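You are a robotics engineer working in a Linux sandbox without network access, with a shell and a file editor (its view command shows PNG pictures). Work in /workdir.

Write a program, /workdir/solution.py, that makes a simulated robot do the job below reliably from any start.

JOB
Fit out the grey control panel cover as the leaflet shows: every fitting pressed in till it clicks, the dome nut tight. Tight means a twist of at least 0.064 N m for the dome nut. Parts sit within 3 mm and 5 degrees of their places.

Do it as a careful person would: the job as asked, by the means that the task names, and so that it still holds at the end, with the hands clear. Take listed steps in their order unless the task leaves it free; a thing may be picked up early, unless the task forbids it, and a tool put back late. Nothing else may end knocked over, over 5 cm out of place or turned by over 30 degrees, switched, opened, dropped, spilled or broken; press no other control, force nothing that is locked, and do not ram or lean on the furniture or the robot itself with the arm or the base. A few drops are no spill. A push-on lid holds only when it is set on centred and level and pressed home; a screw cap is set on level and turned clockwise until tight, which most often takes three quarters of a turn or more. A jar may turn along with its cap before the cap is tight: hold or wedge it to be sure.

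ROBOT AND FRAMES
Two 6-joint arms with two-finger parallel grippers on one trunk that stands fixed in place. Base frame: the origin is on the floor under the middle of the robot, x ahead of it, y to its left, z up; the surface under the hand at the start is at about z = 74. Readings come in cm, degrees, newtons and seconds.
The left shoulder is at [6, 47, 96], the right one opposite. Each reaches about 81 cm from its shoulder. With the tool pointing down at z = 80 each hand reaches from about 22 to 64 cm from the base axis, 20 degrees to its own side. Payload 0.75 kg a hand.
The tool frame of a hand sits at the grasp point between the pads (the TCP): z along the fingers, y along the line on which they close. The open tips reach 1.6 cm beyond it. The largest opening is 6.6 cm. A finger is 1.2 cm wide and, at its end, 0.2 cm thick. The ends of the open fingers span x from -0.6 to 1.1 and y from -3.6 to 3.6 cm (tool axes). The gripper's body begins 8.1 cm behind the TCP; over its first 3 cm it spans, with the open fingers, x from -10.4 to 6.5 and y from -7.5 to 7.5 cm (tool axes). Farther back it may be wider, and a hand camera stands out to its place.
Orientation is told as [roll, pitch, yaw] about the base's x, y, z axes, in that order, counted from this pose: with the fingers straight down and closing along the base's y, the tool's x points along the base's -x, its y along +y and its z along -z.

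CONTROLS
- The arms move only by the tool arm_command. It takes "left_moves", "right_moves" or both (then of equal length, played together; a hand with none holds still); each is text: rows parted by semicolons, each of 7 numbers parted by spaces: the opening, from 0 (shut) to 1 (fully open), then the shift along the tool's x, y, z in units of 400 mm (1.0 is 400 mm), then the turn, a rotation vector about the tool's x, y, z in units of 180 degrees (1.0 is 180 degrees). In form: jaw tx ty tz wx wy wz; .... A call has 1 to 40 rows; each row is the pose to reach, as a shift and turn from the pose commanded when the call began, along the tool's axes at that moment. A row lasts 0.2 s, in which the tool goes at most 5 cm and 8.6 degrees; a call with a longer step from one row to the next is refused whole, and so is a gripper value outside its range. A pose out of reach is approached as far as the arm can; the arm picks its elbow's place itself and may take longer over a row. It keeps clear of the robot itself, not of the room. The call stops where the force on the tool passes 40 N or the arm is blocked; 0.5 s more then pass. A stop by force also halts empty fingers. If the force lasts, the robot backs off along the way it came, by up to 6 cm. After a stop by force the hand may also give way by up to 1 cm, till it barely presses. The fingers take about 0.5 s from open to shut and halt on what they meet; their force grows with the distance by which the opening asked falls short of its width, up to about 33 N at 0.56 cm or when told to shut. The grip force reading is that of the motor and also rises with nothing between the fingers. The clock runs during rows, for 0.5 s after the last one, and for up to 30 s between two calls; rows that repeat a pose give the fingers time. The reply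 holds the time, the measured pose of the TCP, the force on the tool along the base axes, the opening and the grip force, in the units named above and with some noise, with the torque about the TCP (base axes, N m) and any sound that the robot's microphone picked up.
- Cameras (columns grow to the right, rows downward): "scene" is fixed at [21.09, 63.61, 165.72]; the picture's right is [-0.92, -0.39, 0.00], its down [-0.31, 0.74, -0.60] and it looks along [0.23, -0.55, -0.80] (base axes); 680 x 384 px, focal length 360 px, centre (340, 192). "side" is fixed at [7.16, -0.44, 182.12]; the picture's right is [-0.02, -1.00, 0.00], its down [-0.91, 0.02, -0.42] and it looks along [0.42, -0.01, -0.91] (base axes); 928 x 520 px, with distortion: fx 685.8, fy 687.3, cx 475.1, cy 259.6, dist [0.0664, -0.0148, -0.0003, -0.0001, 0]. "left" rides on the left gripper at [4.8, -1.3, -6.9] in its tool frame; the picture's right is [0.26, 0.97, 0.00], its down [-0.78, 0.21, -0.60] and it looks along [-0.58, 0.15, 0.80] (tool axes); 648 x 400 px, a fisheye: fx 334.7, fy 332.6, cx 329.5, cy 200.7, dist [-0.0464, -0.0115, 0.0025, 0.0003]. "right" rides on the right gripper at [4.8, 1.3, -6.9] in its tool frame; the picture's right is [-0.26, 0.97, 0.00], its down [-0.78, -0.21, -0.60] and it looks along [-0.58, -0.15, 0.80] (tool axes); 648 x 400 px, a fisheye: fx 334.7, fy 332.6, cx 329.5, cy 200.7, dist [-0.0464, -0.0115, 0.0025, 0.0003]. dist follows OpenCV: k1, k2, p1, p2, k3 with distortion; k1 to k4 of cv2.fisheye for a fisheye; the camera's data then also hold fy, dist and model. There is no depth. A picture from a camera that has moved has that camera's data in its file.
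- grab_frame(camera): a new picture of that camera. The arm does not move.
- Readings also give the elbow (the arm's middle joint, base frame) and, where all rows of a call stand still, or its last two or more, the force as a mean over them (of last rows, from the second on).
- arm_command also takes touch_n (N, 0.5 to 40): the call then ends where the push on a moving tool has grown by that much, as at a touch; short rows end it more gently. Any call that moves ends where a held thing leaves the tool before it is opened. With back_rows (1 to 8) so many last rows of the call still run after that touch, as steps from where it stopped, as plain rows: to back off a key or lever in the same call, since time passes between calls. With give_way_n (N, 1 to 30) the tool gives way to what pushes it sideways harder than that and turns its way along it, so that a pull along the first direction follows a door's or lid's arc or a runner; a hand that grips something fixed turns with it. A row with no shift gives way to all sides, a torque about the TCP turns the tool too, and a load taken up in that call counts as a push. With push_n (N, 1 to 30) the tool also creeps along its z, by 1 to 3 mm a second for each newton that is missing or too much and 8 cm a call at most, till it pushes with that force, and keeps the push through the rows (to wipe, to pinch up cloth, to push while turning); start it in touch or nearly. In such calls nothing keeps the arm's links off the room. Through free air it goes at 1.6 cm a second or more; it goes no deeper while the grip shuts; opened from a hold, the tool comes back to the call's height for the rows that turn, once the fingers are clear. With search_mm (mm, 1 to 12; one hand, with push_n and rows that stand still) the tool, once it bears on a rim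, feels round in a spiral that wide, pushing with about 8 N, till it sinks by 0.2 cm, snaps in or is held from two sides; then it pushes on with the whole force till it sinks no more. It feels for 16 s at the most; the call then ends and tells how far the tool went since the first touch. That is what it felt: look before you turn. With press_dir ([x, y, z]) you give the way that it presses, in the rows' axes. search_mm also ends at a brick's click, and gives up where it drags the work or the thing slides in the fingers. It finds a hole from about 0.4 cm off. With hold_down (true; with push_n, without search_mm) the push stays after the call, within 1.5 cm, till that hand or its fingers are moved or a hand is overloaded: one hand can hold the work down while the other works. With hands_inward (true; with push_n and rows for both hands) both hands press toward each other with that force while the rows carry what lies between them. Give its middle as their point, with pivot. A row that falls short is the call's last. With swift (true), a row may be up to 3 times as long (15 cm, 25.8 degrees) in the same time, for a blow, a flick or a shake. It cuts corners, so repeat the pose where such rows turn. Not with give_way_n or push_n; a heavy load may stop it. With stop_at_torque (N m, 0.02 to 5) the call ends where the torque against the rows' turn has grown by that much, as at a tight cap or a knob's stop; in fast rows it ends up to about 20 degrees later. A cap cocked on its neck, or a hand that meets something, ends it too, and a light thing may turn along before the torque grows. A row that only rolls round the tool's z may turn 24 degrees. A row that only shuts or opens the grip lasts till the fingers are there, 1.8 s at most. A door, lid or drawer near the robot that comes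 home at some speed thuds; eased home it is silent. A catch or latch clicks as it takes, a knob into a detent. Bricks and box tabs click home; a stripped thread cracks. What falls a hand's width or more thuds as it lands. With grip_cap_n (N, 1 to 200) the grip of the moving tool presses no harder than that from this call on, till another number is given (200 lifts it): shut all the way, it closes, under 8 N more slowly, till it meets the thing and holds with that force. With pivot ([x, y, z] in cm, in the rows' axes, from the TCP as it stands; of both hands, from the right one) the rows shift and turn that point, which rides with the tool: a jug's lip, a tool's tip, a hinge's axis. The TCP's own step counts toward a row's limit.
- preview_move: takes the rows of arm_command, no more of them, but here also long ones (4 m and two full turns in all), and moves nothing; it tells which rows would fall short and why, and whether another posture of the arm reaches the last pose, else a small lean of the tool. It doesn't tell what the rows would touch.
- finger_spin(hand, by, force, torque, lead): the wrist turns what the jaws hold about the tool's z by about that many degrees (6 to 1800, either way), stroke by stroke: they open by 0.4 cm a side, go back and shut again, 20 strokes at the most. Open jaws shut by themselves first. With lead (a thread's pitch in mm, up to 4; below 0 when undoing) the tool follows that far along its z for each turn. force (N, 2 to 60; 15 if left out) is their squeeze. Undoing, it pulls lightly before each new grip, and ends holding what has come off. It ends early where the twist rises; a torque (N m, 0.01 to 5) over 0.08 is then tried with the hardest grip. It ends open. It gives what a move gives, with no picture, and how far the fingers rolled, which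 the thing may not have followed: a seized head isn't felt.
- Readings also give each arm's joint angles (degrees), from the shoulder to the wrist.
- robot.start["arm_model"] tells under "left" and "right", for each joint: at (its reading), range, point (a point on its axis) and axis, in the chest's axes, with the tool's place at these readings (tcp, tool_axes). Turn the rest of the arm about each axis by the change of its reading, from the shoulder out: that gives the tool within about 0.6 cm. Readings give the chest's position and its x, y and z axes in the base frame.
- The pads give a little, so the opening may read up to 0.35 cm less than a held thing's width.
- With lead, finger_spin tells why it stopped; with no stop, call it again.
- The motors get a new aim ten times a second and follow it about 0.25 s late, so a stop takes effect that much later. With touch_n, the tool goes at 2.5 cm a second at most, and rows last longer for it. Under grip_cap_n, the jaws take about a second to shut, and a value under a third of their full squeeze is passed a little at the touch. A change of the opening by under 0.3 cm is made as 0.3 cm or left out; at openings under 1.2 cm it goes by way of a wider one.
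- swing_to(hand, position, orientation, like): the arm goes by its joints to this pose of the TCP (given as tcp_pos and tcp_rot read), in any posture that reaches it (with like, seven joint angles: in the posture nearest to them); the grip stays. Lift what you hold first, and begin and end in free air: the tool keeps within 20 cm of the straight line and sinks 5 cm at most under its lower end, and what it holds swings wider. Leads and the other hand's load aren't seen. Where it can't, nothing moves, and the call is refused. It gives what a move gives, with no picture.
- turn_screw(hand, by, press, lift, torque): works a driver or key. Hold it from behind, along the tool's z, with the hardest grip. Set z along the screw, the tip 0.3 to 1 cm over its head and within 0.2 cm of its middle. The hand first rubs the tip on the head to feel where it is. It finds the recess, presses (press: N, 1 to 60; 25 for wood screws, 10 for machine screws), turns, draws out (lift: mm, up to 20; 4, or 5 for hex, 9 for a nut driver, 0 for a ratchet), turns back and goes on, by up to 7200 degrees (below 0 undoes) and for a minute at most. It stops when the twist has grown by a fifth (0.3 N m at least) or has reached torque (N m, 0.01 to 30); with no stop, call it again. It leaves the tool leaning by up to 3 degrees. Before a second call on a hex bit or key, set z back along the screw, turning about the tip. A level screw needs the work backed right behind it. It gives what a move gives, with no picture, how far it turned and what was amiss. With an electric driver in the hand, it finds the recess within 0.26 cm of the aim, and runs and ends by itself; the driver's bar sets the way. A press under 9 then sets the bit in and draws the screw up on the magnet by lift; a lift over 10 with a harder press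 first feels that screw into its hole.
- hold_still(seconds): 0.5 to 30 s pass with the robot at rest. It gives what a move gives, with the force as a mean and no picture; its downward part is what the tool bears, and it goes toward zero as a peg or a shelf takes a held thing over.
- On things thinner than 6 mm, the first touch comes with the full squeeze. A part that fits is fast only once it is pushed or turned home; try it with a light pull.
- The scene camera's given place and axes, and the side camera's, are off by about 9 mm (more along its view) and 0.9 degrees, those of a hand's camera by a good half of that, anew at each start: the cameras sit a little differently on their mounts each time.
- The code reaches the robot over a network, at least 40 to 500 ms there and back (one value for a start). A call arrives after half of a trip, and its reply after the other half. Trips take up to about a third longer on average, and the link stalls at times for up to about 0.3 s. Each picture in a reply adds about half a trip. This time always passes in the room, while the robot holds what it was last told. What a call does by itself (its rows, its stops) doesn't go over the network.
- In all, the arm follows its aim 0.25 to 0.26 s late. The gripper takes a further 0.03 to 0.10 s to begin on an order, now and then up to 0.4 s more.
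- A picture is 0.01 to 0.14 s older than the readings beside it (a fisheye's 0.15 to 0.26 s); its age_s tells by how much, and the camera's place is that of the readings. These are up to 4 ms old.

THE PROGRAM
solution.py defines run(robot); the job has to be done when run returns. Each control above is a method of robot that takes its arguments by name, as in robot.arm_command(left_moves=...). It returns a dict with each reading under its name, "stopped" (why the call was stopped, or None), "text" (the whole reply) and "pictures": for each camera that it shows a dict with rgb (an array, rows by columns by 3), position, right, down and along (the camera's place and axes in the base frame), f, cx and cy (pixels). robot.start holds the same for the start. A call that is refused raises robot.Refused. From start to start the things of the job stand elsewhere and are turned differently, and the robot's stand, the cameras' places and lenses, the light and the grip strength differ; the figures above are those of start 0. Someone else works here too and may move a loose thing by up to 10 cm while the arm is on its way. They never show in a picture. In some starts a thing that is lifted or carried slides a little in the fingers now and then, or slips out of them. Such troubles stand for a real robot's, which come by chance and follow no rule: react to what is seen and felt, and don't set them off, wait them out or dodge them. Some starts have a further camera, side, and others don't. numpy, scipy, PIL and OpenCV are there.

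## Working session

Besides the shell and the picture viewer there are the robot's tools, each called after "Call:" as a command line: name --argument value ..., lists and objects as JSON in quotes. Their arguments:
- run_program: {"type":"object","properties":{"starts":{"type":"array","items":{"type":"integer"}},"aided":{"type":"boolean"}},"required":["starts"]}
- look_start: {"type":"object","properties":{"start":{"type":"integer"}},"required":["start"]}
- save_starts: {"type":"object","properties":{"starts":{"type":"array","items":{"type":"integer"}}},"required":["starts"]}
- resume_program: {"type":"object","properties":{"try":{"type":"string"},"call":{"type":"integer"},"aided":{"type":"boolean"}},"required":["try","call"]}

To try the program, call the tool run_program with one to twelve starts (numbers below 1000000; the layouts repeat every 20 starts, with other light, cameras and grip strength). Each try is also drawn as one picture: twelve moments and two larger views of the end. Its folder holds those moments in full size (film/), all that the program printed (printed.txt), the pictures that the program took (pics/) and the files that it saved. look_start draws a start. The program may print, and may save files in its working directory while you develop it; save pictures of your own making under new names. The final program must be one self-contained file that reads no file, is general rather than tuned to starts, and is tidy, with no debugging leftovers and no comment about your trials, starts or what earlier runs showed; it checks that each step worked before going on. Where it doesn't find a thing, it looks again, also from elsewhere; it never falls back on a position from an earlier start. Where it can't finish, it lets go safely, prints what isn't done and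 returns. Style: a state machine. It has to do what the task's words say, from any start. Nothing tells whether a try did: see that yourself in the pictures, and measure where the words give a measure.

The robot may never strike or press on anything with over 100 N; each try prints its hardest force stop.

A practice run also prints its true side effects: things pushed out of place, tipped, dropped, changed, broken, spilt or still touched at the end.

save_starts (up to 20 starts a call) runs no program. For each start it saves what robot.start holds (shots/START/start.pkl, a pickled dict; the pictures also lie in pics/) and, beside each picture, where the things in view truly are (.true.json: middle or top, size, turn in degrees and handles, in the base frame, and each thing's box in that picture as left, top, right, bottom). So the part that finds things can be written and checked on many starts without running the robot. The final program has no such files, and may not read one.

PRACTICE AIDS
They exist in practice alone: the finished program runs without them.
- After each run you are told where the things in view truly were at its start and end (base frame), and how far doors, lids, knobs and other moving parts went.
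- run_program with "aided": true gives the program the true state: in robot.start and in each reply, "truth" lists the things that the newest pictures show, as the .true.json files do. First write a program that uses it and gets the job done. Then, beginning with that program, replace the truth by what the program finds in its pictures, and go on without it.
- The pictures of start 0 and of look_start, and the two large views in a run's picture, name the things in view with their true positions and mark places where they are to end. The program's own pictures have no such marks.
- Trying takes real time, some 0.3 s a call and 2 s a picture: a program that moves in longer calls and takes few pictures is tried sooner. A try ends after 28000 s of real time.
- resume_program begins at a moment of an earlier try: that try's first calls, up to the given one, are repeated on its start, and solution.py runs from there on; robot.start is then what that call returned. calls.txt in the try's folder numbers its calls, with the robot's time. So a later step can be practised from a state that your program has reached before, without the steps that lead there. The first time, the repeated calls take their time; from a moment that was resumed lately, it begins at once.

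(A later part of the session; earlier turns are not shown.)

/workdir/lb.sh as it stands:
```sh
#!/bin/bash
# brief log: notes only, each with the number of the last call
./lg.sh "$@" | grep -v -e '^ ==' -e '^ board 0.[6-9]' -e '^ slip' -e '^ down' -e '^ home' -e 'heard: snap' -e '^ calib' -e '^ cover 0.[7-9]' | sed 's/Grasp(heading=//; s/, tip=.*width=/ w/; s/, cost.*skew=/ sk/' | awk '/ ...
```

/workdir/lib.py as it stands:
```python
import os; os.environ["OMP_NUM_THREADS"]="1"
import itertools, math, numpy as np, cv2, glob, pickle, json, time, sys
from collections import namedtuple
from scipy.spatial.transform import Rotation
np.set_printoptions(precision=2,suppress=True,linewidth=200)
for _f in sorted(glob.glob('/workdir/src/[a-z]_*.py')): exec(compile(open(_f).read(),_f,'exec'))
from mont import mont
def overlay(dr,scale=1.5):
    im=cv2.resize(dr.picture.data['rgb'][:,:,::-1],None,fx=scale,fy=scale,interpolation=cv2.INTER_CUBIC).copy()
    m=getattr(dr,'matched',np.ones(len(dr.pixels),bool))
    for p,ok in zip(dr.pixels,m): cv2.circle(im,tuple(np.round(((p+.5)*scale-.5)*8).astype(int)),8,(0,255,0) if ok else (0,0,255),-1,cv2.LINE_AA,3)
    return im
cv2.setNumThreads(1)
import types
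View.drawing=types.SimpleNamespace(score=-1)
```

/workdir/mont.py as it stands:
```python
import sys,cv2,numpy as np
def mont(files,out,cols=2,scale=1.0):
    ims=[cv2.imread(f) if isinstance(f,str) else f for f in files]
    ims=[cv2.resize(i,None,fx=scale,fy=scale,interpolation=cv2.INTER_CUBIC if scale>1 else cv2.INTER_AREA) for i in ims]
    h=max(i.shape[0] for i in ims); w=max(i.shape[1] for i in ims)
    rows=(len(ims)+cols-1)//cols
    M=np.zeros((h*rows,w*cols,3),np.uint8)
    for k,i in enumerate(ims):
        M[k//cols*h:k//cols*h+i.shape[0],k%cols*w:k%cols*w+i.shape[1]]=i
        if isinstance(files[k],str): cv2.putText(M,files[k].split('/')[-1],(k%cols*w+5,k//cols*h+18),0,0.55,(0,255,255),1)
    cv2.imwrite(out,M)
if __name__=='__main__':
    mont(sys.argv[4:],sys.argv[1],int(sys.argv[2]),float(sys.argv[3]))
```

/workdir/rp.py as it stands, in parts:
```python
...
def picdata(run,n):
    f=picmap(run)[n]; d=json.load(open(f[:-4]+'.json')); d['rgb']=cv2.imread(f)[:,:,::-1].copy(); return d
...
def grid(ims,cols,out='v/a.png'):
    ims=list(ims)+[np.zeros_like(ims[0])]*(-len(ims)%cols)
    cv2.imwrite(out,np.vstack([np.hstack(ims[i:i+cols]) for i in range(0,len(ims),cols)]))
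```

```bash
cd /workdir && cat src/f_bench.py; sed -n 1,240p src/g_job.py
```

```text
# --------------------------------------------------------------- the bench

TABLE, BOARD_TOP, COVER_TOP = 74.0, 76.2, 79.25
OUTWARD = {"left": 1, "right": -1}


class View:
    """A picture from the camera of a hand at rest, with that hand's fingers masked."""

    def __init__(self, robot, arm):
        arm.send([arm.aim])
        self.picture = Picture(robot.grab_frame(camera=arm.side)["pictures"][arm.side])
        self.arm, self.hand = arm, arm.pose
        self.masks = [] if arm.mount is None else silhouettes(self.picture, fingers(arm.opening), arm.mount, 3)

    @property
    def camera(self):
        return self.hand @ inverse(self.arm.mount)

    def hide(self, held):
        """Masks the fitting in the hand as well."""
        self.masks += silhouettes(self.picture, held.whole, self.arm.mount @ held.pose, 3)


class Bench:
    """What is known of the work: where the boards, the cover and the fittings are."""

    def __init__(self, robot):
        self.robot, self.survey = robot, Survey()
        self.arms = {side: Arm(robot, side, self.survey) for side in ("left", "right")}
        self.parts = [Fitting(*entry) for entry in KIT]
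        self.found = set()                   # the boards and the cover, once they have been seen

    def on(self, carrier):
        return [part for part in self.parts if part.carrier == carrier]

    def under(self, part):
        """The fitting that another one is seated on."""
        return next(other for other in self.parts if other.kind == STANDS_ON[part.kind])

    def place(self, carrier):
        return np.eye(4) if carrier == "table" else self.survey.place(carrier)

    def where(self, part):
        return self.place(part.carrier) @ part.pose

    def put(self, part, carrier, pose):
        part.carrier, part.pose = carrier, inverse(self.place(carrier)) @ pose

    def bodies(self, carrier, eye):
        """A board or the cover and the fittings on it, the farthest from the eye first."""
        base = BOARDS.get(carrier) or [Patch([COVER], "cover", 0.2 if eye[2] > 18 else 0.0)] + [
            patch for part in self.parts if part.kind not in STANDS_ON for patch in placed(hole(part.kind), part.seat)]
        parts = sorted(self.on(carrier), key=lambda p: (p.pose[2, 3] > 0.5, -math.dist(p.pose[:2, 3], eye[:2])))
        return [(base, np.eye(4))] + [(part.looks, part.pose) for part in parts], parts

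    def calibrate(self, view):
        """Finds how the camera sits on its hand from the outlines of the fingers."""
        arm, best = view.arm, (0.0, None)
        given = inverse(view.picture.pose) @ arm.reading
        for depth in (0.0, 0.8, -0.8, 1.6, -1.6):
            guess = shift(z=depth) @ given
            motion, _, drawing = fit(view.picture, [(fingers(arm.opening), guess)], [0], np.eye(4),
                                     (0.4, 0.4, 0.6, 0.4, 0.4, 0.4), reaches=(14, 10, 7, 5, 3, 2), coarse=True)
            best = max(best, (drawing.score, motion @ guess), key=lambda entry: entry[0])
            if best[0] > 0.85:
                break
        if best[0] > 0.7:
            arm.mount = best[1]
            view.masks = silhouettes(view.picture, fingers(arm.opening), arm.mount, 3)
        return best[0] > 0.7

    def search(self, view, carrier):
        """Seeks a board or the cover anywhere in a view. Returns its pose, or None."""
        if carrier == "cover":
            height, x, y, yaws = COVER_TOP, (30, 72), (-25, 35), range(-20, 21, 5)
        else:
            height, x, y, yaws = BOARD_TOP, (20, 90), sorted((0, 70 * OUTWARD[carrier])), range(-60, 61, 5)
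        patches = [patch for body, pose in self.bodies(carrier, np.zeros(3))[0] for patch in placed(body, pose)]
        top = TopView(view.picture, view.camera, height, view.masks, 0.4, x, y)
        for x, y, yaw in itertools.islice(top.find(patches, yaws), 2):
            pose = self.measure(view, carrier, level(x, y, height, yaw))
            if pose is not None:
                return pose
        return None

    def measure(self, view, carrier, guess=None, focus=None):
        """The pose of a board or the cover as this view shows it, or None.
        The survey learns from it. A guess stands for a thing that is not yet known."""
        arm, to_camera = view.arm, inverse(view.camera)
        if guess is None:
            pose, spread = self.place(carrier), 1.5 * self.survey.spread(arm, carrier)
            pivot = shift(*apply(view.hand, FINGERTIP))
        else:
            pose, spread = guess, np.array([1.0, 1.0, 1.2, 3.0, 3.0, 3.0])
            pivot = shift(*apply(guess, (-7, 6 * OUTWARD[carrier], 0) if carrier in BOARDS else (0, 0, 0)))
        bodies, _ = self.bodies(carrier, apply(inverse(pose), view.camera[:3, 3]))
        bodies = [(patches, to_camera @ pose @ own) for patches, own in bodies]
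        focus, fits = None if focus is None else apply(to_camera @ pose, focus), []
        for spread in (spread, np.maximum(2 * spread, (0.6, 0.6, 0.6, 1.5, 1.5, 1.5))):
            fits.append(fit(view.picture, bodies, range(len(bodies)), to_camera @ pivot, spread, view.masks,
                            coarse=spread[:3].max() > 0.3, focus=focus))
            if fits[-1][2].score > 0.6:
                break
        motion, covariance, drawing = max(fits, key=lambda result: result[2].score)
        view.drawing = drawing  # dev
        if drawing.score < (0.48 if guess is None else 0.55):
            return None
        seen = inverse(arm.mount) @ motion @ to_camera @ pose
        if guess is not None:
            self.survey.locate(carrier, (*guess[:3, 3], yaw_of(guess)), (5.0, 5.0, 0.3, 10.0))
            arms = np.cross(pivot[:3, 3] - apply(view.hand, FINGERTIP), np.eye(3)).T * math.pi / 180
            carry = np.block([[np.eye(3), arms], [np.zeros((3, 3)), np.eye(3)]])
            covariance = carry @ covariance @ carry.T
        self.survey.loosen(carrier, 0.04)
        view.surprise = self.survey.surprise(arm, carrier, seen, covariance)  # dev
        if self.survey.surprise(arm, carrier, seen, covariance) > 6:
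            self.survey.loosen(carrier, 2.0)
            if drawing.score < 0.6 or self.survey.surprise(arm, carrier, seen, covariance) > 6:
                return None
        self.survey.update(arm, carrier, seen, covariance)
        self.found.add(carrier)
        view.hand = arm.pose
        return view.hand @ seen

    def refine(self, view, part, base, spread):
        """Fits one fitting alone, on a board or the cover whose pose is known.
        Returns its pose and how well it matched."""
        to_camera = inverse(view.camera)
        bodies, parts = self.bodies(part.carrier, apply(inverse(base), view.camera[:3, 3]))
        bodies = [(patches, to_camera @ base @ own) for patches, own in bodies]
        index = 1 + parts.index(part)
        motion, _, drawing = fit(view.picture, bodies, [index], bodies[index][1], spread, view.masks,
                                 reaches=(6, 4, 3, 2), coarse=spread[0] > 0.15)
        view.drawing = drawing  # dev
        return view.camera @ motion @ bodies[index][1], drawing.score

    def loose(self, view, part, pose, spread):
        """Fits a fitting that is on nothing known. Returns its pose and how well it matched."""
        to_camera = inverse(view.camera)
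        motion, _, drawing = fit(view.picture, [(part.whole, to_camera @ pose)], [0], to_camera @ shift(*pose[:3, 3]),
                                 spread, view.masks, reaches=(6, 4, 3, 2), coarse=True, alone=True)
        view.drawing = drawing  # dev
        return view.camera @ motion @ to_camera @ pose, drawing.score

    def in_hand(self, view, part):
        """The pose of the held fitting in the hand, allowing for it having slid or tipped if need be."""
        mount, best, most = view.arm.mount, part.pose, 0.3
        for spread in ((0.12, 0.03, 0.07, 0.5, 2.5, 0.5), (0.35, 0.05, 0.35, 1.0, 12.0, 1.0)):
            motion, _, drawing = fit(view.picture, [(part.whole, mount @ part.pose)], [0], mount @ shift(*FINGERTIP),
                                     spread, view.masks, reaches=(6, 4, 3, 2), coarse=True, alone=True)
            note("held %.2f" % drawing.score, to_twist(shift(*-FINGERTIP) @ inverse(mount) @ motion @ mount @ shift(*FINGERTIP)))  # dev
            if drawing.score > most:
                best, most = inverse(mount) @ motion @ mount @ part.pose, drawing.score + 0.1
                view.drawing = drawing  # dev
            if drawing.score > 0.8:
                break
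        return best

    def support(self, point):
        """The board under a point, or else the table."""
        for side, (_, top) in BOARDS.items():
            local = apply(inverse(self.place(side)), (*point[:2], 0))
            if cv2.pointPolygonTest(top.shapes[0][:, :2].astype(np.float32), tuple(local[:2]), False) > 0:
                return side
        return "table"

    def spot(self, view, part, last):
        """Seeks a stray fitting around its last pose, standing on the table or a board. Notes where it is."""
        to_camera, masks = inverse(view.camera), list(view.masks)
        masks += silhouettes(view.picture, [Patch([COVER], "cover")], to_camera @ self.place("cover"), 2)
        for other in self.parts:
            if other.carrier in BOARDS:
                masks += silhouettes(view.picture, other.looks, to_camera @ self.where(other), 2)
        yaws = yaw_of(last) + np.array([0] if part.round else sorted(range(-90, 90, 10), key=abs))
        best = 0.5
        for floor in (TABLE, BOARD_TOP):
            height = floor + part.size.peg
            top = TopView(view.picture, view.camera, height + 0.8 * part.size.height, masks, 0.15,
                          *(last[:2, 3:] + (-16, 16)))
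            for x, y, yaw in itertools.islice(top.find(part.looks, yaws, 6.0), 4):
                carrier = self.support((x, y))
                if (carrier == "table") == (floor == TABLE):
                    pose, score = self.loose(view, part, level(x, y, height, yaw), (0.5, 0.5, 0.05, 0.1, 0.1, part.play))
                    note("spot", carrier, np.array([x, y, yaw]), pose[:3, 3], "%.2f" % score)  # dev
                    if score > best:
                        best = score
                        self.put(part, carrier, level(*pose[:2, 3], height, yaw_of(pose)))
        return part.carrier is not None
# ----------------------------------------------------------------- the job

RELAY = (33.0, 3.0)                          # where one hand stands a fitting for the other
HANDLE = {"left": (-7.0, 4.0), "right": (-7.0, -4.5)}    # an empty pocket near a board's middle
VIEWPOINTS = {                               # for each arm, over its board and over the cover
    "left": {"left": ((46, 33), (52, 38), (38, 28)), "cover": ((42, 10), (38, 4), (44, 18))},
    "right": {"right": ((46, -23), (52, -30), (38, -25)), "cover": ((42, -8), (36, -4), (44, -14))},
}
PRESSED_BY_FINGERTIPS = ("grommet", "bezel", "window")   # too soft or too stiff to press home in the grip
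LIGHT_GRIP = {"grommet": 6, "nut": 10}       # N: the one squashes, the other has to settle on its thread
MOST_PECKS, MOST_SETBACKS = 60, 6
ROLL, ROLL_RANGE = np.eye(6)[5], 162.0       # the last joint, and how far it is turned either way
NUT_RUN = 1020.0                             # the nut runs freely for at least so many degrees
TIGHT = 0.18                                 # N m: the twist that is asked for, and the wrist's friction on top


def likeliest_hole(misses):
    """Where to try next, as an offset from the place where the hole was seen."""
    grid = np.mgrid[-0.6:0.601:0.025, -0.6:0.601:0.025]
    belief = (1 + (grid ** 2).sum(0) / 0.15 ** 2) ** -2
    for miss in misses:
        belief *= 1 - 0.9 * np.exp(-(((grid - miss[:, None, None]) ** 2).sum(0) / 0.1 ** 2) ** 2)
    return grid.reshape(2, -1)[:, cv2.GaussianBlur(belief, (0, 0), 3.0).argmax()]


def outward_from(side, point):
    """The level direction from a shoulder to a point."""
    direction = (point - SHOULDER[side]) * (1, 1, 0)
    return direction / np.linalg.norm(direction)


def facing_out(side, point, lean=0.0):
    """A hand's pose with its fingertips at a point and its camera looking away from the shoulder."""
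    return leaning(math.degrees(math.atan2(*(SHOULDER[side] - point)[1::-1])), lean, point)


class Job:
    """The state machine. Each state is a method that returns the next state."""

    def __init__(self, robot):
        self.robot, self.bench = robot, Bench(robot)
        self.arm = self.bench.arms["left"]
        self.part = self.plan = None         # the fitting in work, and how it is to be moved
        self.source = self.seat = None       # its pose before and after the move
        self.relay = None                    # where it is to stand on the table first
        self.dragged = {}                    # how far boards have been drawn nearer
        self.pecks, self.misses, self.drift = 0, [], np.zeros(2)         # of the search for its hole
        self.turned = 0.0                    # how far the nut has been screwed on

    # Helpers.

    def use(self, side):
        """Takes up work with one arm, with the other out of its way."""
        self.arm = self.bench.arms[side]
        self.park("left" if side == "right" else "right")
        return self.arm

    def park(self, side):
        arm, outward = self.bench.arms[side], OUTWARD[side]
        if outward * arm.tip[1] < 22:
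            arm.travel(leaning(180 - 15 * outward, 0, (40, 36 * outward, 90)))

    def find(self, carrier):
        """Seeks a board or the cover from one viewpoint after another."""
        arm, bench = self.arm, self.bench
        for x, y in VIEWPOINTS[arm.side].get(carrier, ()):
            arm.travel(leaning(180, -5, (x, y, 101)))
            view = View(self.robot, arm)
            if arm.mount is None and not bench.calibrate(view):
                note("not calibrated")  # dev
                continue
            for held in bench.on("hand"):
                view.hide(held)
            pose = bench.measure(view, carrier) if carrier in bench.found else None
            if pose is None:
                pose = bench.search(view, carrier)
            sketch(view, carrier)  # dev
            note("find", carrier, "%.2f" % view.drawing.score, bench.survey.state[12:])  # dev
            if pose is not None:
                return True
        return False

    def look(self, carrier):
        """A view of a board or the cover, and its pose (None if it isn't made out)."""
        view = View(self.robot, self.arm)
        pose = self.bench.measure(view, carrier)
        sketch(view, carrier)  # dev
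        note(carrier, "%.2f" % view.drawing.score, "surprise %.1f" % getattr(view, "surprise", -1))  # dev
        return view, pose

    def sight(self):
        """The pose of the fitting under the hand, or None if it isn't there."""
        part = self.part
        if part.carrier == "table":
            view = View(self.robot, self.arm)
            pose, score = self.bench.loose(view, part, part.pose, (0.4, 0.4, 0.02, 0.1, 0.1, part.play))
        else:
            view, base = self.look(part.carrier)
            if base is None:
                return None
            doubt = 0.3 if part.setbacks else 0.1
            pose, score = self.bench.refine(view, part, base, (doubt, doubt, 0.01, 0.1, 0.1, 5 * doubt * part.play))
        sketch(view, "part")  # dev
        note("part %.2f" % score, "off", to_twist(inverse(self.bench.where(part)) @ pose))  # dev
        return pose if score > 0.3 else None

    def holding(self):
        return 0.4 * self.plan.grasp.width < self.arm.opening < self.plan.grasp.width + 0.6

    def raised(self, height):
        """The hand's pose with the held fitting so high above its seat."""
        return shift(z=height) @ self.seat @ inverse(self.part.pose)

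    def peeking(self):
        """A pose above the seat from which the camera sees the hole past the held fitting."""
        height = self.part.entry + 1.9
        hand = self.raised(height)
        aside = max(self.part.size.half) + 0.3 - height * math.tan(math.radians(30 - self.plan.grasp.lean))
        return shift(*(-np.clip(aside, 0.0, 1.5) * hand[:2, 0])) @ hand

    def offset(self):
        """The twist from the seat to the held fitting, in the base's axes."""
        at = shift(*self.seat[:3, 3])
        return to_twist(inverse(at) @ self.arm.pose @ self.part.pose @ inverse(self.seat) @ at)

    def snapped(self):
        return self.arm.sounds[-1:] == ["snap"]

    def popped(self):
        return self.arm.sounds[-1:] == ["pop"]

    def bear_down(self, most):
        """Pushes straight down, harder and harder, until a snap is heard."""
        arm, rest, force = self.arm, self.arm.aim, 0
        while not self.snapped() and force < most:
            harder = force + (6 if force else 12)
            forces = np.r_[np.linspace(force, harder, 4)[1:], harder]
            force = harder
            if arm.send([rest + arm.yielding((0, 0, -f)) for f in forces])["stopped"]:
                return
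            note("force", force, arm.tip, arm.force)  # dev
        if force:
            arm.send([rest + arm.yielding((0, 0, -force / 2)), rest, rest])

    def let_go(self, clearance):
        """Stops pushing, opens the fingers by a clearance and draws them up."""
        arm = self.arm
        arm.lean(1.0)
        arm.grip(arm.opening + clearance)
        arm.move(shift(z=self.part.size.height + 1.0) @ arm.pose)

    def slide_board(self, side, by):
        """Draws a board along with the shut fingertips in an empty pocket."""
        arm = self.use(side)

        def hand(height):
            poses = [facing_out(side, apply(board, (*HANDLE[side], height)), lean) for lean in (0, -10, -20)]
            return next((pose for pose in poses if stretch(side, pose) < 56.5), poses[-1])

        arm.jaw = 0.0
        for _ in range(2):
            board = self.bench.place(side)
            arm.travel(hand(1.5))
            board = self.look(side)[1]
            if board is not None or not self.find(side):
                break
        if board is None:
            return False
        arm.move(hand(0.5), 0.5)
        arm.reach(hand(-0.65))
        note("hooked", arm.tip - apply(hand(-0.65), FINGERTIP), arm.force)  # dev
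        before = arm.tip
        arm.reach(shift(*by) @ hand(-0.65), 0.4)
        note("drawn", arm.tip - before, "for", by, arm.force)  # dev
        arm.lean(0.0)
        moved = (arm.tip - before) * (1, 1, 0)
        arm.move(shift(z=5.0) @ arm.pose)
        self.bench.survey.locate(side, (*(board[:3, 3] + moved), yaw_of(board)), (0.7, 0.7, 0.05, 4.0))
        return self.look(side)[1] is not None or self.find(side)

    def peck(self):
        """Sets the peg down lightly on the likeliest place of the hole, always from the
        same side so that the joints' friction acts alike. Returns how deep it went."""
        arm, peg, aside = self.arm, self.part.entry, likeliest_hole(self.misses)
        outward = outward_from(arm.side, self.seat[:3, 3])
        back = -0.35 * outward + 0.25 * np.cross(outward, (0, 0, 1))
        path = [shift(z=max(peg + 0.6 - self.offset()[2], 0.0)) @ arm.pose]
        for share, height in itertools.zip_longest((1, 1, 0.4), (0.9, 0.9, 0.7, 0.5, 0.35, 0.2, 0.05, -0.1, -0.25), fillvalue=0):
            path.append(shift(*(np.r_[aside - self.drift, 0] + share * back)) @ self.raised(peg + height))
        arm.follow([arm.joints_for(pose) for pose in path], push=4.0)
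        landed = self.offset()
        note("peck", aside, "landed", landed, "depth %.2f" % (peg - landed[2]), "Fz %.0f" % arm.force[2])  # dev
        self.drift += 0.4 * np.clip(landed[:2] - aside, -0.2, 0.2)
        self.misses.append(landed[:2])
        self.pecks += 1
        return peg - landed[2]

    # States.

    def survey(self):
        """Finds both boards and the cover."""
        for side, carrier in (("right", "right"), ("right", "cover"), ("left", "cover"), ("left", "left")):
            self.use(side)
            if not self.find(carrier) and carrier != "cover":
                return self.finish
        ready = "cover" in self.bench.found and all(arm.mount is not None for arm in self.bench.arms.values())
        return self.choose if ready else self.finish

    def choose(self):
        """Picks the next fitting in the leaflet's order, and the hand and grasp for it."""
        bench = self.bench
        waiting = [part for part in bench.parts if not part.done]
        if not waiting:
            return self.finish
        part = self.part = min(waiting, key=lambda p: (p.step, p is not self.part, p.carrier != self.arm.side))
        if part.setbacks > MOST_SETBACKS:
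            return self.give_up
        source, seat = bench.where(part), bench.place("cover") @ part.seat
        self.plan, self.relay = plan_move(part, bench.arms, source, seat), None
        if self.plan.cost > 9:
            for yaw in (0,) if part.round else range(-30, 31, 15):
                stand = level(*RELAY, TABLE + part.size.peg, yaw)
                first, second = plan_move(part, bench.arms, source, stand), plan_move(part, bench.arms, stand, seat)
                total = 4 + 0.4 * first.cost + second.cost
                if total < self.plan.cost and math.dist(source[:2, 3], RELAY) > 3:
                    self.plan, self.relay = first._replace(cost=total), stand
        note("PLAN", part.kind, self.plan.side, "%.1f" % self.plan.cost, self.plan.grasp, "relay" if self.relay is not None else "")  # dev
        far = self.plan.side is None or (part.carrier not in self.dragged and stretch(
            self.plan.side, hand_on(source @ self.plan.source, self.plan.grasp)) > 58)
        if far and part.carrier in BOARDS and part.step > 4:
            return self.draw_nearer
        if self.plan.side is None:
            return self.give_up
        self.use(self.plan.side)
        return self.approach

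    def draw_nearer(self):
        """Brings a board's far pockets within easy reach."""
        side, place = self.part.carrier, self.bench.where(self.part)[:3, 3]
        distance = np.clip(math.dist(place[:2], SHOULDER[side][:2]) - 56.0, 2.0, 10.0)
```

```bash
cd /workdir && sed -n 241,600p src/g_job.py
```

```text
        by = -distance * outward_from(side, apply(self.bench.place(side), (*HANDLE[side], 0)))
        if side in self.dragged:
            self.part.setbacks += 3
        self.dragged[side] = self.dragged.get(side, 0.0) + by
        return self.choose if self.slide_board(side, by) else self.give_up

    def approach(self):
        """Brings the open fingers down around the fitting, by sight."""
        part, arm, plan = self.part, self.arm, self.plan
        arm.jaw = min(plan.grasp.width + 1.4, FULL_OPENING)
        above = shift(z=part.size.height + 1.0)
        arm.travel(above @ hand_on(self.bench.where(part) @ plan.source, plan.grasp))
        for _ in range(3):
            self.source = self.sight()
            if self.source is None:
                return self.seek
            goal = hand_on(self.source @ plan.source, plan.grasp)
            miss = to_twist(inverse(shift(*arm.tip)) @ arm.pose @ inverse(above @ goal) @ shift(*arm.tip))
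            note("miss", miss)  # dev
            if np.abs(miss[:3]).max() < 0.6 and np.abs(miss[3:]).max() < 2.5:
                break
            arm.move(above @ goal, 0.5)
        if np.hypot(*miss[:2]) > 0.25:
            arm.move(shift(z=-0.6) @ above @ goal)
        arm.settle(goal, 0.15, 0.13, 3)
        note("down", arm.tip - apply(goal, FINGERTIP))  # dev
        return self.grasp

    def seek(self):
        """Looks from higher up for a fitting that isn't where it was thought to be."""
        bench, part, arm = self.bench, self.part, self.arm
        carrier, last = part.carrier, arm.pose @ part.pose if part.carrier == "hand" else bench.where(part)
        note("RESULT seek", part.kind, carrier, last[:3, 3])  # dev
        part.carrier, part.setbacks, arm.jaw = None, part.setbacks + 1, FULL_OPENING
        outward = outward_from(arm.side, last[:3, 3])
        for back, aside in ((14, 0), (22, 0), (10, 9), (10, -9)):
            point = np.r_[last[:2, 3], 92.0] - back * outward + aside * np.cross(outward, (0, 0, 1))
            if strain(arm.side, facing_out(arm.side, point)) == math.inf:
                continue
            arm.travel(facing_out(arm.side, point))
            view = View(self.robot, arm)
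            if carrier in bench.found:
                base = bench.measure(view, carrier)
                if base is None:
                    base = bench.search(view, carrier)
                sketch(view, "seek")  # dev
                if base is not None:
                    part.carrier = carrier
                    score = bench.refine(view, part, base, (0.1, 0.1, 0.01, 0.1, 0.1, part.play))[1]
                    note("still there? %.2f" % score)  # dev
                    if score > 0.5:
                        return self.choose
                    part.carrier = None
            if bench.spot(view, part, last):
                return self.choose
        return self.give_up

    def grasp(self):
        part, arm, plan = self.part, self.arm, self.plan
        arm.grip(0, grip_cap_n=LIGHT_GRIP.get(part.kind, 200))
        note("opening", arm.opening, "for", plan.grasp.width)  # dev
        if not self.holding():
            self.let_go(1.4)
            return self.seek
        # The pads square the fitting up between them; along them it stays where it was.
        meant = hand_on(self.source @ plan.source, plan.grasp) @ shift(*FINGERTIP)
        slip = to_twist(inverse(arm.pose @ shift(*FINGERTIP)) @ meant)
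        note("slip", slip)  # dev
        part.carrier = "hand"
        part.pose = (shift(*FINGERTIP) @ from_twist(slip * (1, 0, 1, 0, 1, 0)) @ shift(*-FINGERTIP)
                     @ inverse(hand_on(np.eye(4), plan.grasp)))
        self.pecks, self.misses, self.drift = 0, [], np.zeros(2)
        return self.carry

    def carry(self):
        part, arm = self.part, self.arm
        place = self.bench.place("cover") @ part.seat if self.relay is None else self.relay
        self.seat = place @ self.plan.target
        lift = arm.line(arm.pose, shift(z=part.size.peg + 0.6) @ arm.pose, 0.5)
        arm.travel(self.peeking() if self.relay is None else self.raised(1.5), path=lift)
        if not self.holding():
            return self.seek
        return self.aim if self.relay is None else self.stand

    def stand(self):
        """Stands the fitting on the table for the other hand."""
        part, arm = self.part, self.arm
        view = View(self.robot, arm)
        part.pose = self.bench.in_hand(view, part)
        sketch(view, "held")  # dev
        arm.move(self.raised(0.5))
        arm.reach(self.raised(-0.3), 0.15)
        note("stood", self.offset())  # dev
        if not self.holding():
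            return self.seek
        pose = arm.pose @ part.pose @ inverse(self.plan.target)
        self.bench.put(part, "table", level(*pose[:2, 3], self.seat[2, 3], 0 if part.round else yaw_of(pose)))
        self.let_go(1.4)
        return self.choose

    def aim(self):
        """Sees how the fitting lies in the hand and where its hole is."""
        bench, part, arm = self.bench, self.part, self.arm
        view = View(self.robot, arm)
        before, part.pose = part.pose, bench.in_hand(view, part)
        sketch(view, "held")  # dev
        view.hide(part)
        cover = bench.measure(view, "cover", focus=part.seat[:3, 3])
        sketch(view, "cover")  # dev
        note("cover %.2f" % view.drawing.score, "surprise %.1f" % getattr(view, "surprise", -1))  # dev
        if cover is None:
            part.setbacks += 1
            if part.setbacks > MOST_SETBACKS or not self.find("cover"):
                return self.give_up
            self.seat = bench.place("cover") @ part.seat @ self.plan.target
            arm.travel(shift(z=0.5 * part.setbacks) @ self.peeking())
            return self.aim
        seat, end = cover @ part.seat @ self.plan.target, (0, 0, -part.size.peg)
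        change = apply(arm.pose @ part.pose, end) - apply(arm.pose @ before, end) - (seat - self.seat)[:3, 3]
        note("vs survey", to_twist(inverse(bench.place("cover") @ part.seat) @ cover @ part.seat), "change", change)  # dev
        if self.misses and np.hypot(*change[:2]) < 0.12:
            part.pose = before               # nothing new: the misses so far still count
        else:
            self.seat, self.misses = seat, []
        arm.sounds.clear()
        arm.move(self.raised(part.entry + 0.9), 0.5)
        return self.insert

    def insert(self):
        depth = self.peck()
        if not self.holding():
            return self.seek
        if self.part.kind == "nut" and depth > 0.15:
            return self.start_nut
        if self.snapped() or depth > 0.45 or (depth > 0.25 and self.arm.force[2] < 7):
            return self.press
        return self.insert if self.pecks % 6 else self.back_off

    def back_off(self):
        """Lifts a fitting that hasn't found its hole, for another look."""
        self.arm.move(shift(z=self.part.entry + 0.9 - self.offset()[2]) @ self.arm.pose, 0.4)
        self.arm.move(self.peeking(), 0.5)
        if not self.holding():
            return self.seek
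        return self.aim if self.pecks < MOST_PECKS else self.give_up

    def press(self):
        """Presses the fitting home while it is still held."""
        part, arm = self.part, self.arm
        arm.reach(shift(*self.offset()[:2]) @ self.raised(-0.1))
        note("home", self.offset(), arm.force)  # dev
        if part.kind != "grommet" and not self.snapped() and self.offset()[2] > part.size.peg - 0.4:
            return self.back_off
        if part.kind not in PRESSED_BY_FINGERTIPS + ("collar",):
            self.bear_down(24)
        return self.release

    def release(self):
        part = self.part
        part.carrier, part.pose = "cover", part.seat
        self.let_go(1.0)
        part.done = self.snapped()
        note("RESULT", part.kind, part.done, self.pecks, self.arm.sounds)  # dev
        return self.choose if part.done else self.inspect if part.kind == "collar" else self.push

    def push(self):
        """Presses on a fitting in its hole with both fingertips until it clicks."""
        part = self.part
        plan = plan_push(part, self.bench.arms, self.seat)
        note("PUSH", plan.side, "%.1f" % plan.cost, plan.grasp)  # dev
        arm = self.use(plan.side)
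        arm.jaw, goal = plan.grasp.width, hand_on(self.seat, plan.grasp)
        arm.travel(shift(z=1.2) @ goal, height=self.seat[2, 3] + part.size.height + 2.0)
        arm.move(shift(z=0.6) @ goal)
        note("above", arm.tip - apply(goal, FINGERTIP))  # dev
        arm.sounds.clear()
        arm.reach(goal)
        note("on", arm.tip - apply(goal, FINGERTIP), arm.force)  # dev
        self.bear_down(30)
        arm.move(shift(z=2.0) @ arm.pose)
        part.done = self.snapped()
        note("RESULT pushed", part.kind, part.done)  # dev
        return self.choose if part.done else self.inspect

    def inspect(self):
        """Looks at a fitting that hasn't clicked. The collar never does: it only has to lie in
        its place. Any other is pressed once more, or taken out and put in again."""
        bench, part, arm = self.bench, self.part, self.arm
        arm.grip(FULL_OPENING)
        view, cover = self.look("cover")
        if cover is None:
            return self.seek
        pose, score = bench.refine(view, part, cover, (0.2, 0.2, 0.4, 3.0, 3.0, part.play))
        sketch(view, "seated")  # dev
        off = to_twist(inverse(cover @ part.seat) @ pose)
        note("RESULT inspect %.2f" % score, off)  # dev
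        if score < 0.3:
            return self.seek
        in_hole = np.hypot(*off[:2]) < 0.3 and off[2] < 0.6 * part.size.peg
        if in_hole and part.kind == "collar":
            part.done = True
            return self.choose
        part.setbacks += 1
        if in_hole and part.setbacks % 2 and np.hypot(*off[3:5]) < 5:
            self.seat = cover @ part.seat
            return self.push
        part.pose = inverse(cover) @ pose
        return self.choose

    def start_nut(self):
        """Sets the nut down on the gland's thread."""
        part, arm = self.part, self.arm
        arm.follow(arm.line(arm.pose, shift(*self.offset()[:2]) @ self.raised(-0.05), 0.15), push=4.0)
        note("landed", self.offset(), arm.force)  # dev
        if self.offset()[2] > 0.22:
            return self.back_off
        part.carrier, part.pose, self.turned = "cover", part.seat, 0.0
        return self.regrip

    def regrip(self):
        """Winds the wrist back and takes the nut afresh, gently and square on its flats."""
        arm, width = self.arm, self.plan.grasp.width
        back = NUT_PERIOD * ((arm.joints[5] + ROLL_RANGE) // NUT_PERIOD)
        joints = backward(arm.side, shift(z=0.1) @ hand_on(self.seat, self.plan.grasp))
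        joints[5] = backward(arm.side, arm.pose)[5] - back
        arm.lean(2.0)
        for _ in range(3):
            arm.grip(width + 1.3)
            arm.move(shift(z=1.0) @ arm.pose, 0.5)
            arm.send([arm.aim - ROLL * back] * 2)
            arm.move(forward(arm.side, joints), 0.3)
            before = arm.pose  # dev
            arm.grip(0, grip_cap_n=5)
            note("regrip", (before - forward(arm.side, joints))[:3, 3], (arm.pose - before)[:3, 3], arm.opening, arm.sounds)  # dev
            if arm.opening < width + 0.07:
                break
            back = -NUT_PERIOD / 3
            joints[5] -= back
        if not self.holding():
            self.let_go(1.4)
            return self.give_up if self.turned else self.seek
        arm.lean(2.0)
        arm.grip(0, grip_cap_n=200)
        return self.screw

    def screw(self):
        """Turns the nut clockwise, slowly when it is nearly home. Bearing down on it keeps the gland in."""
        arm, start = self.arm, self.arm.joints[5]
        if self.popped():
            return self.press_gland
        if self.turned > 2 * NUT_RUN:
            return self.give_up
        if start > ROLL_RANGE - 20:
            return self.regrip
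        arm.lean(18.0)
        step = 10.0 if self.turned < NUT_RUN - 10 else 1.0
        angle = min(ROLL_RANGE - start, 38 * step, NUT_RUN - self.turned if step > 5 else math.inf)
        reply = arm.send([arm.aim + ROLL * a for a in np.linspace(0, angle, 2 + int(angle / step))[1:]], stop_at_torque=0.1 if step < 5 else 0.13)
        self.turned += arm.joints[5] - start
        note("turned %.0f" % self.turned, (arm.pose - self.seat)[:3, 3], "Fz %.0f" % arm.force[2], "T %.2f" % arm.twist, "lag %.1f" % (arm.aim[5] - arm.joints[5]), arm.opening, arm.sounds, bool(reply["stopped"]))  # dev
        return self.tighten if reply["stopped"] or arm.twist > 0.15 else self.screw

    def tighten(self):
        """Turns on in small steps until the wrist feels well over the twist that is asked for."""
        arm, start, felt = self.arm, self.arm.joints[5], 0
        arm.lean(12.0)
        while felt < 2 and arm.aim[5] < start + 8:
            arm.send([arm.aim + ROLL * (0.0 if felt else 0.8)] * 3)
            felt = felt + 1 if arm.twist > TIGHT else 0
            note("twist", arm.twist, "lag %.2f" % (arm.aim[5] - arm.joints[5]), "moved %.2f" % (arm.joints[5] - start), arm.opening)  # dev
        self.turned += arm.joints[5] - start
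        if felt < 2 or self.popped():
            return self.screw
        if self.turned < NUT_RUN - 200:
            return self.unscrew
        self.let_go(1.4)
        self.part.done = not self.popped()
        note("RESULT nut", self.part.done, "%.0f" % self.turned, arm.sounds)  # dev
        return self.choose if self.part.done else self.regrip

    def unscrew(self):
        """Takes off a nut that has jammed on its first turn, to set it on again."""
        part, arm = self.part, self.arm
        part.setbacks += 1
        note("RESULT jammed", self.turned)  # dev
        if arm.joints[5] - self.turned < -ROLL_RANGE - 5 or part.setbacks > MOST_SETBACKS:
            return self.give_up
        arm.lean(2.0)
        arm.send([arm.aim - ROLL * a for a in np.linspace(0, self.turned + 5, 30)])
        self.seat = level(*self.seat[:3, 3], yaw_of(arm.pose @ inverse(hand_on(np.eye(4), self.plan.grasp))))
        part.carrier, part.pose = "hand", inverse(arm.pose) @ self.seat
        return self.back_off

    def press_gland(self):
        """Presses the gland in again when it has sprung out, by its corners on both sides of the nut."""
        part, arm, cover = self.part, self.arm, self.bench.place("cover")
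        part.setbacks += 1
        if part.setbacks > MOST_SETBACKS:
            self.bench.under(part).done = False
            return self.give_up
        back = (yaw_of(cover) + 45 - yaw_of(arm.pose @ frame(DOWN))) % 90
        back -= 90 * (arm.joints[5] - back < -ROLL_RANGE)
        arm.lean(8.0)
        arm.send([arm.aim - ROLL * a for a in np.linspace(0, back, 10)])
        self.turned -= back
        arm.lean(2.0)
        arm.grip(self.plan.grasp.width + 0.25)
        arm.reach(shift(z=cover[2, 3] + 1.0 - arm.tip[2]) @ arm.pose)
        note("on gland", arm.tip[2] - cover[2, 3], arm.force, arm.opening)  # dev
        self.bear_down(30)
        note("RESULT gland again", self.snapped(), "%.0f" % self.turned)  # dev
        arm.move(shift(z=0.6) @ arm.pose)
        return self.regrip

    def give_up(self):
        """Sets down or lets go of what the hand still holds."""
        part, arm = self.part, self.arm
        note("RESULT GIVE UP", part.kind, part.carrier, arm.opening)  # dev
        if part.carrier == "hand" and self.holding():
            self.seat = level(*RELAY, TABLE + part.size.peg, yaw_of(self.seat))
            arm.travel(self.raised(1.5))
            arm.reach(self.raised(-0.2))
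        self.let_go(1.4)
        return self.finish

    def finish(self):
        """Puts the boards back, takes the hands away and tells what isn't done."""
        for side, by in self.dragged.items():
            if not self.slide_board(side, -by):
                print(f"The {side} board may not be back in its place.")
        for side, arm in self.bench.arms.items():
            arm.travel(leaning(180 - 15 * OUTWARD[side], 0, (40, 36 * OUTWARD[side], 92)))
        missing = [part.kind for part in self.bench.parts if not part.done]
        print("Not fitted: " + ", ".join(missing) + "." if missing else "All fittings are in and the dome nut is tight.")
        return None
```

```bash
cd /workdir && cat drv.py sol_dev.py rec.py rp.py; ./lb.sh 028_start116 | grep -n -A25 "PLAN yellow" | head -70
```

```text
# development driver: runs the state machine with logging
import lib
from rec import *
def drive(robot,setup=None,resume=None,hook=None):
    R=Rec(robot); lib.note=R.say; lib.sketch=R.show
    try:
        if resume:
            job,name=R.load(resume); state=getattr(job,name)
            for a in job.bench.arms.values(): a.read(robot.start)
        else: job=Job(R); state=job.survey
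        if setup: state=setup(job,R) or state
        while state:
            name=state.__name__
            R.say('== '+name); R.keep((job,name),'_'+name)
            if hook: state=hook(job,R,state) or state
            if name in ('give_up','seek'): R.grab_frame(camera='side' if 'side' in robot.start['pictures'] else 'scene')
            state=state()
            if name=='give_up':
                job.part.done=True; job.part.carrier='lost'; state=job.choose
    except Exception: R.say(traceback.format_exc()); print('crashed')
    R.close()
def start_no(): return int(os.getcwd().split('start')[-1])
import sys; sys.path.insert(0,'/workdir')
from drv import *
def run(robot): drive(robot)
# development recorder
from lib import *
import os, traceback
class Rec:
    def __init__(s,robot,base=0):
        s._r=robot; s.start=robot.start; s.Refused=robot.Refused; s.n=base; s.f=open('dev.txt','a',buffering=1); s.t=robot.start['time_s']; s.w0=time.time(); s.hist=[]
    def say(s,*a): print('   ',*a,file=s.f)
    def __getattr__(s,name):
        if name.startswith('_'): raise AttributeError(name)
        def call(**kw):
            rep=getattr(s._r,name)(**kw); s.n+=1
            s.t=rep.get('time_s',s.t)
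            opts={k:v for k,v in kw.items() if not k.endswith('_moves')}
            line='#%d t=%.1f w=%.0f %s %s'%(s.n,s.t,time.time()-s.w0,name,opts or '')
            hs=[k[:-6] for k in kw if k.endswith('_moves')]+([kw['hand']] if 'hand' in kw else [])
            for h in hs:
                line+=' %s rows %d p%s F%s w%.2f g%.0f'%(h[0],kw.get(h+'_moves','').count(';')+1,rep[h+'_tcp_pos'],rep.get(h+'_mean force',rep[h+'_ft_force']),rep[h+'_gripper_width'],rep[h+'_grasp_force'])
            if rep.get('stopped'): line+=' STOP '+str(rep['stopped'])
            if name!='grab_frame':
                for l in rep['text'].split('\n'):
                    if l.strip() and not l.startswith(('left_','right_','time_s','chest','left joints','right joints')): line+='\n      >> '+l[:300]
            print(line,file=s.f)
            s.hist.append((s.n,name,kw,{k:v for k,v in rep.items() if k!='pictures'}))
            return rep
        return call
    def show(s,view,tag): 
        os.makedirs('ov',exist_ok=True)
        if hasattr(view.drawing,'pixels'): cv2.imwrite('ov/%03d_%s.jpg'%(s.n,tag),overlay(view.drawing,1.5),[1,88])
    def keep(s,obj,tag=''):
        os.makedirs('st',exist_ok=True)
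        class P(pickle.Pickler):
            def persistent_id(self,o): return 'robot' if o is s else None
        with open('st/%03d%s.pkl'%(s.n,tag),'wb') as f: P(f).dump(obj)
    def load(s,path):
        class U(pickle.Unpickler):
            def persistent_load(self,i): return s
        s.n=int(os.path.basename(path)[:-4].split('_')[0])
        return U(open(path,'rb')).load()
    def close(s): pickle.dump(s.hist,open('hist.pkl','wb'))
# replay helpers
from lib import *
import functools
class U(pickle.Unpickler):
    def persistent_load(self,i): return None
@functools.lru_cache(None)
def hist(run): return {n:(name,kw,rep) for n,name,kw,rep in pickle.load(open('runs/%s/hist.pkl'%run,'rb'))}
@functools.lru_cache(None)
def picmap(run):
    files=[f for f in sorted(glob.glob('runs/%s/pics/*.png'%run),key=lambda f:int(os.path.basename(f).split('_')[0])) if not os.path.basename(f).startswith('000')]
    calls=[n for n,(name,kw,rep) in hist(run).items() if name=='grab_frame']
    assert len(files)==len(calls),(len(files),len(calls))
    return dict(zip(calls,files))
def picdata(run,n):
    f=picmap(run)[n]; d=json.load(open(f[:-4]+'.json')); d['rgb']=cv2.imread(f)[:,:,::-1].copy(); return d
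class Fake:
    def __init__(s,run,n): s.run,s.n=run,n
    def grab_frame(s,camera): return {'pictures':{camera:picdata(s.run,s.n)}}
def states(run,name): return sorted((int(os.path.basename(f).split('_')[0]),f) for f in glob.glob('runs/%s/st/*_%s.pkl'%(run,name)))
def load(f):
    job=U(open(f,'rb')).load()[0]
    for p in job.bench.parts:
        fresh=Fitting(p.step,p.kind,'left',(0,0),p.seat[:2,3]); p.looks,p.whole,p.size=fresh.looks,fresh.whole,fresh.size
    return job
def crop(im,x,y,w=80,h=60,s=6):
    x=int(np.clip(x,w//2,im.shape[1]-w//2)); y=int(np.clip(y,h//2,im.shape[0]-h//2))
    return cv2.resize(im[y-h//2:y+h//2,x-w//2:x+w//2],None,fx=s,fy=s,interpolation=cv2.INTER_CUBIC)
def grid(ims,cols,out='v/a.png'):
    ims=list(ims)+[np.zeros_like(ims[0])]*(-len(ims)%cols)
    cv2.imwrite(out,np.vstack([np.hstack(ims[i:i+cols]) for i in range(0,len(ims),cols)]))
140:#223 PLAN yellow lamp left 2.7 0, lean=-20 w1.9, cost=0.0) 
141-#226 left 0.82 surprise 0.7
142-#226 part 0.22 off [-0.01 0.01 0.02 0.22 0.08 0.02]
143-#227 RESULT seek yellow lamp left [53.76 36.07 76.23]
144-#230 still there? 0.70
145:#230 PLAN yellow lamp left 2.7 0, lean=-20 w1.9, cost=0.0) 
146-#233 left 0.82 surprise 0.8
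147-#233 part 0.15 off [0. 0.03 0. 0.23 0.1 0.01]
148-#234 RESULT seek yellow lamp left [53.74 36.04 76.22]
149-#237 still there? 0.72
150:#237 PLAN yellow lamp left 2.7 0, lean=-20 w1.9, cost=0.0) 
151-#240 left 0.80 surprise 0.8
152-#240 part 0.07 off [-0.01 0.04 0.03 0.23 0.04 -0.02]
153-#241 RESULT seek yellow lamp left [53.73 36.03 76.22]
154-#244 still there? 0.65
155:#244 PLAN yellow lamp left 2.7 0, lean=-20 w1.9, cost=0.0) 
156-#247 left 0.84 surprise 0.7
157-#247 part 0.28 off [0.02 0.03 0.02 0.2 0.04 0.01]
158-#248 RESULT seek yellow lamp left [53.73 36.01 76.22]
159-#251 still there? 0.62
160:#251 PLAN yellow lamp left 2.7 0, lean=-20 w1.9, cost=0.0) 
161-#254 left 0.80 surprise 0.7
162-#254 part 0.12 off [0.01 0.03 -0.01 0.19 0.04 -0. ]
163-#255 RESULT seek yellow lamp left [53.73 36. 76.21]
164-#258 still there? 0.77
165:#258 PLAN yellow lamp left 2.7 0, lean=-20 w1.9, cost=0.0) 
166-#261 left 0.80 surprise 0.7
167-#261 part 0.16 off [0.03 0.01 0.02 0.15 0.11 0. ]
168-#262 RESULT seek yellow lamp left [53.74 35.99 76.21]
169-#265 still there? 0.62
170:#265 PLAN yellow lamp left 2.7 0, lean=-20 w1.9, cost=0.0) 
171-#268 left 0.80 surprise 0.8
172-#268 part 0.00 off [0.03 0.04 0.01 0.2 0.06 0.05]
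173-#269 RESULT seek yellow lamp left [53.75 35.99 76.2 ]
174-#272 still there? 0.74
175-#273 RESULT GIVE UP yellow lamp left 6.58
176-#276 PLAN red lamp right 5.1 0, lean=-5 w1.9, cost=0.0) relay
177-#279 right 0.96 surprise 1.4
178-#279 part 0.91 off [0.09 0.02 0.01 -0.09 -0.03 0.02]
179-#279 miss [-0.33 -0.01 -0.21 -0.2 0.21 0.28]
180-#284 opening 1.94 for 1.9
181-#287 held 0.74 [0.07 -0.01 0.01 -0.02 0.43 0.01]
182-#287 held 0.89 [0.14 -0.01 -0.16 -0.22 0.61 0.03]
183-#289 stood [0.08 -0.18 0.09 -0.21 0. 0.02]
184-#292 PLAN red lamp left 1.0 0, lean=-10 w1.9, cost=0.0) 
185-#296 part 0.93 off [-0.19 -0.31 0. 0. 0. 0. ]
186-#296 miss [0.16 0.52 -0.47 0.83 -0.05 -0.54]
187-#300 opening 1.92 for 1.9
188-#303 held 0.78 [0.02 -0. 0. -0.03 -1.09 0. ]
189-#303 held 0.83 [0.08 -0.03 -0.13 -0.17 -2.01 -0. ]
190-#303 vs survey [0.01 -0.08 0.04 -0.07 -0.33 0.17] change [0.01 0.11 -0.05]
191-#305 peck [0. 0.] landed [-0.04 0.04 0.18 0.25 0.64 -0.16] depth 1.02 Fz 2
192-#307 force 12 [52.6 9.53 79.45] [5.1 -3.3 5.7]
193-#308 force 18 [52.54 9.56 79.45] [-1.4 3. 10.7]
194-#309 force 24 [52.54 9.56 79.43] [1.8 0.6 14.6]
195-#313 RESULT red lamp False 1 []
```

```bash
cd /workdir && cat lib.py; ls runs/028_start116/ov | sed -n '60,90p' | tr '\n' ' '; python3 -c "
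from rp import *
ims=[cv2.imread('runs/028_start116/ov/226_part.jpg'), cv2.resize(picdata('028_start116',226)['rgb'][:,:,::-1],None,fx=1.5,fy=1.5)]
grid(ims,1)"
```

```text
import os; os.environ["OMP_NUM_THREADS"]="1"
import itertools, math, numpy as np, cv2, glob, pickle, json, time, sys
from collections import namedtuple
from scipy.spatial.transform import Rotation
np.set_printoptions(precision=2,suppress=True,linewidth=200)
for _f in sorted(glob.glob('/workdir/src/[a-z]_*.py')): exec(compile(open(_f).read(),_f,'exec'))
from mont import mont
def overlay(dr,scale=1.5):
    im=cv2.resize(dr.picture.data['rgb'][:,:,::-1],None,fx=scale,fy=scale,interpolation=cv2.INTER_CUBIC).copy()
    m=getattr(dr,'matched',np.ones(len(dr.pixels),bool))
    for p,ok in zip(dr.pixels,m): cv2.circle(im,tuple(np.round(((p+.5)*scale-.5)*8).astype(int)),8,(0,255,0) if ok else (0,0,255),-1,cv2.LINE_AA,3)
    return im
cv2.setNumThreads(1)
import types
View.drawing=types.SimpleNamespace(score=-1)
265_seek.jpg 268_left.jpg 268_part.jpg 272_seek.jpg 279_part.jpg 279_right.jpg 287_held.jpg 296_part.jpg 303_cover.jpg 303_held.jpg 322_left.jpg 322_part.jpg 329_cover.jpg 329_held.jpg 341_part.jpg 341_right.jpg 346_held.jpg 355_part.jpg 361_cover.jpg 361_held.jpg 372_left.jpg 372_part.jpg 380_cover.jpg 380_held.jpg 392_left.jpg 392_part.jpg 401_cover.jpg 401_held.jpg 412_cover.jpg 412_held.jpg 429_part.jpg 
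```

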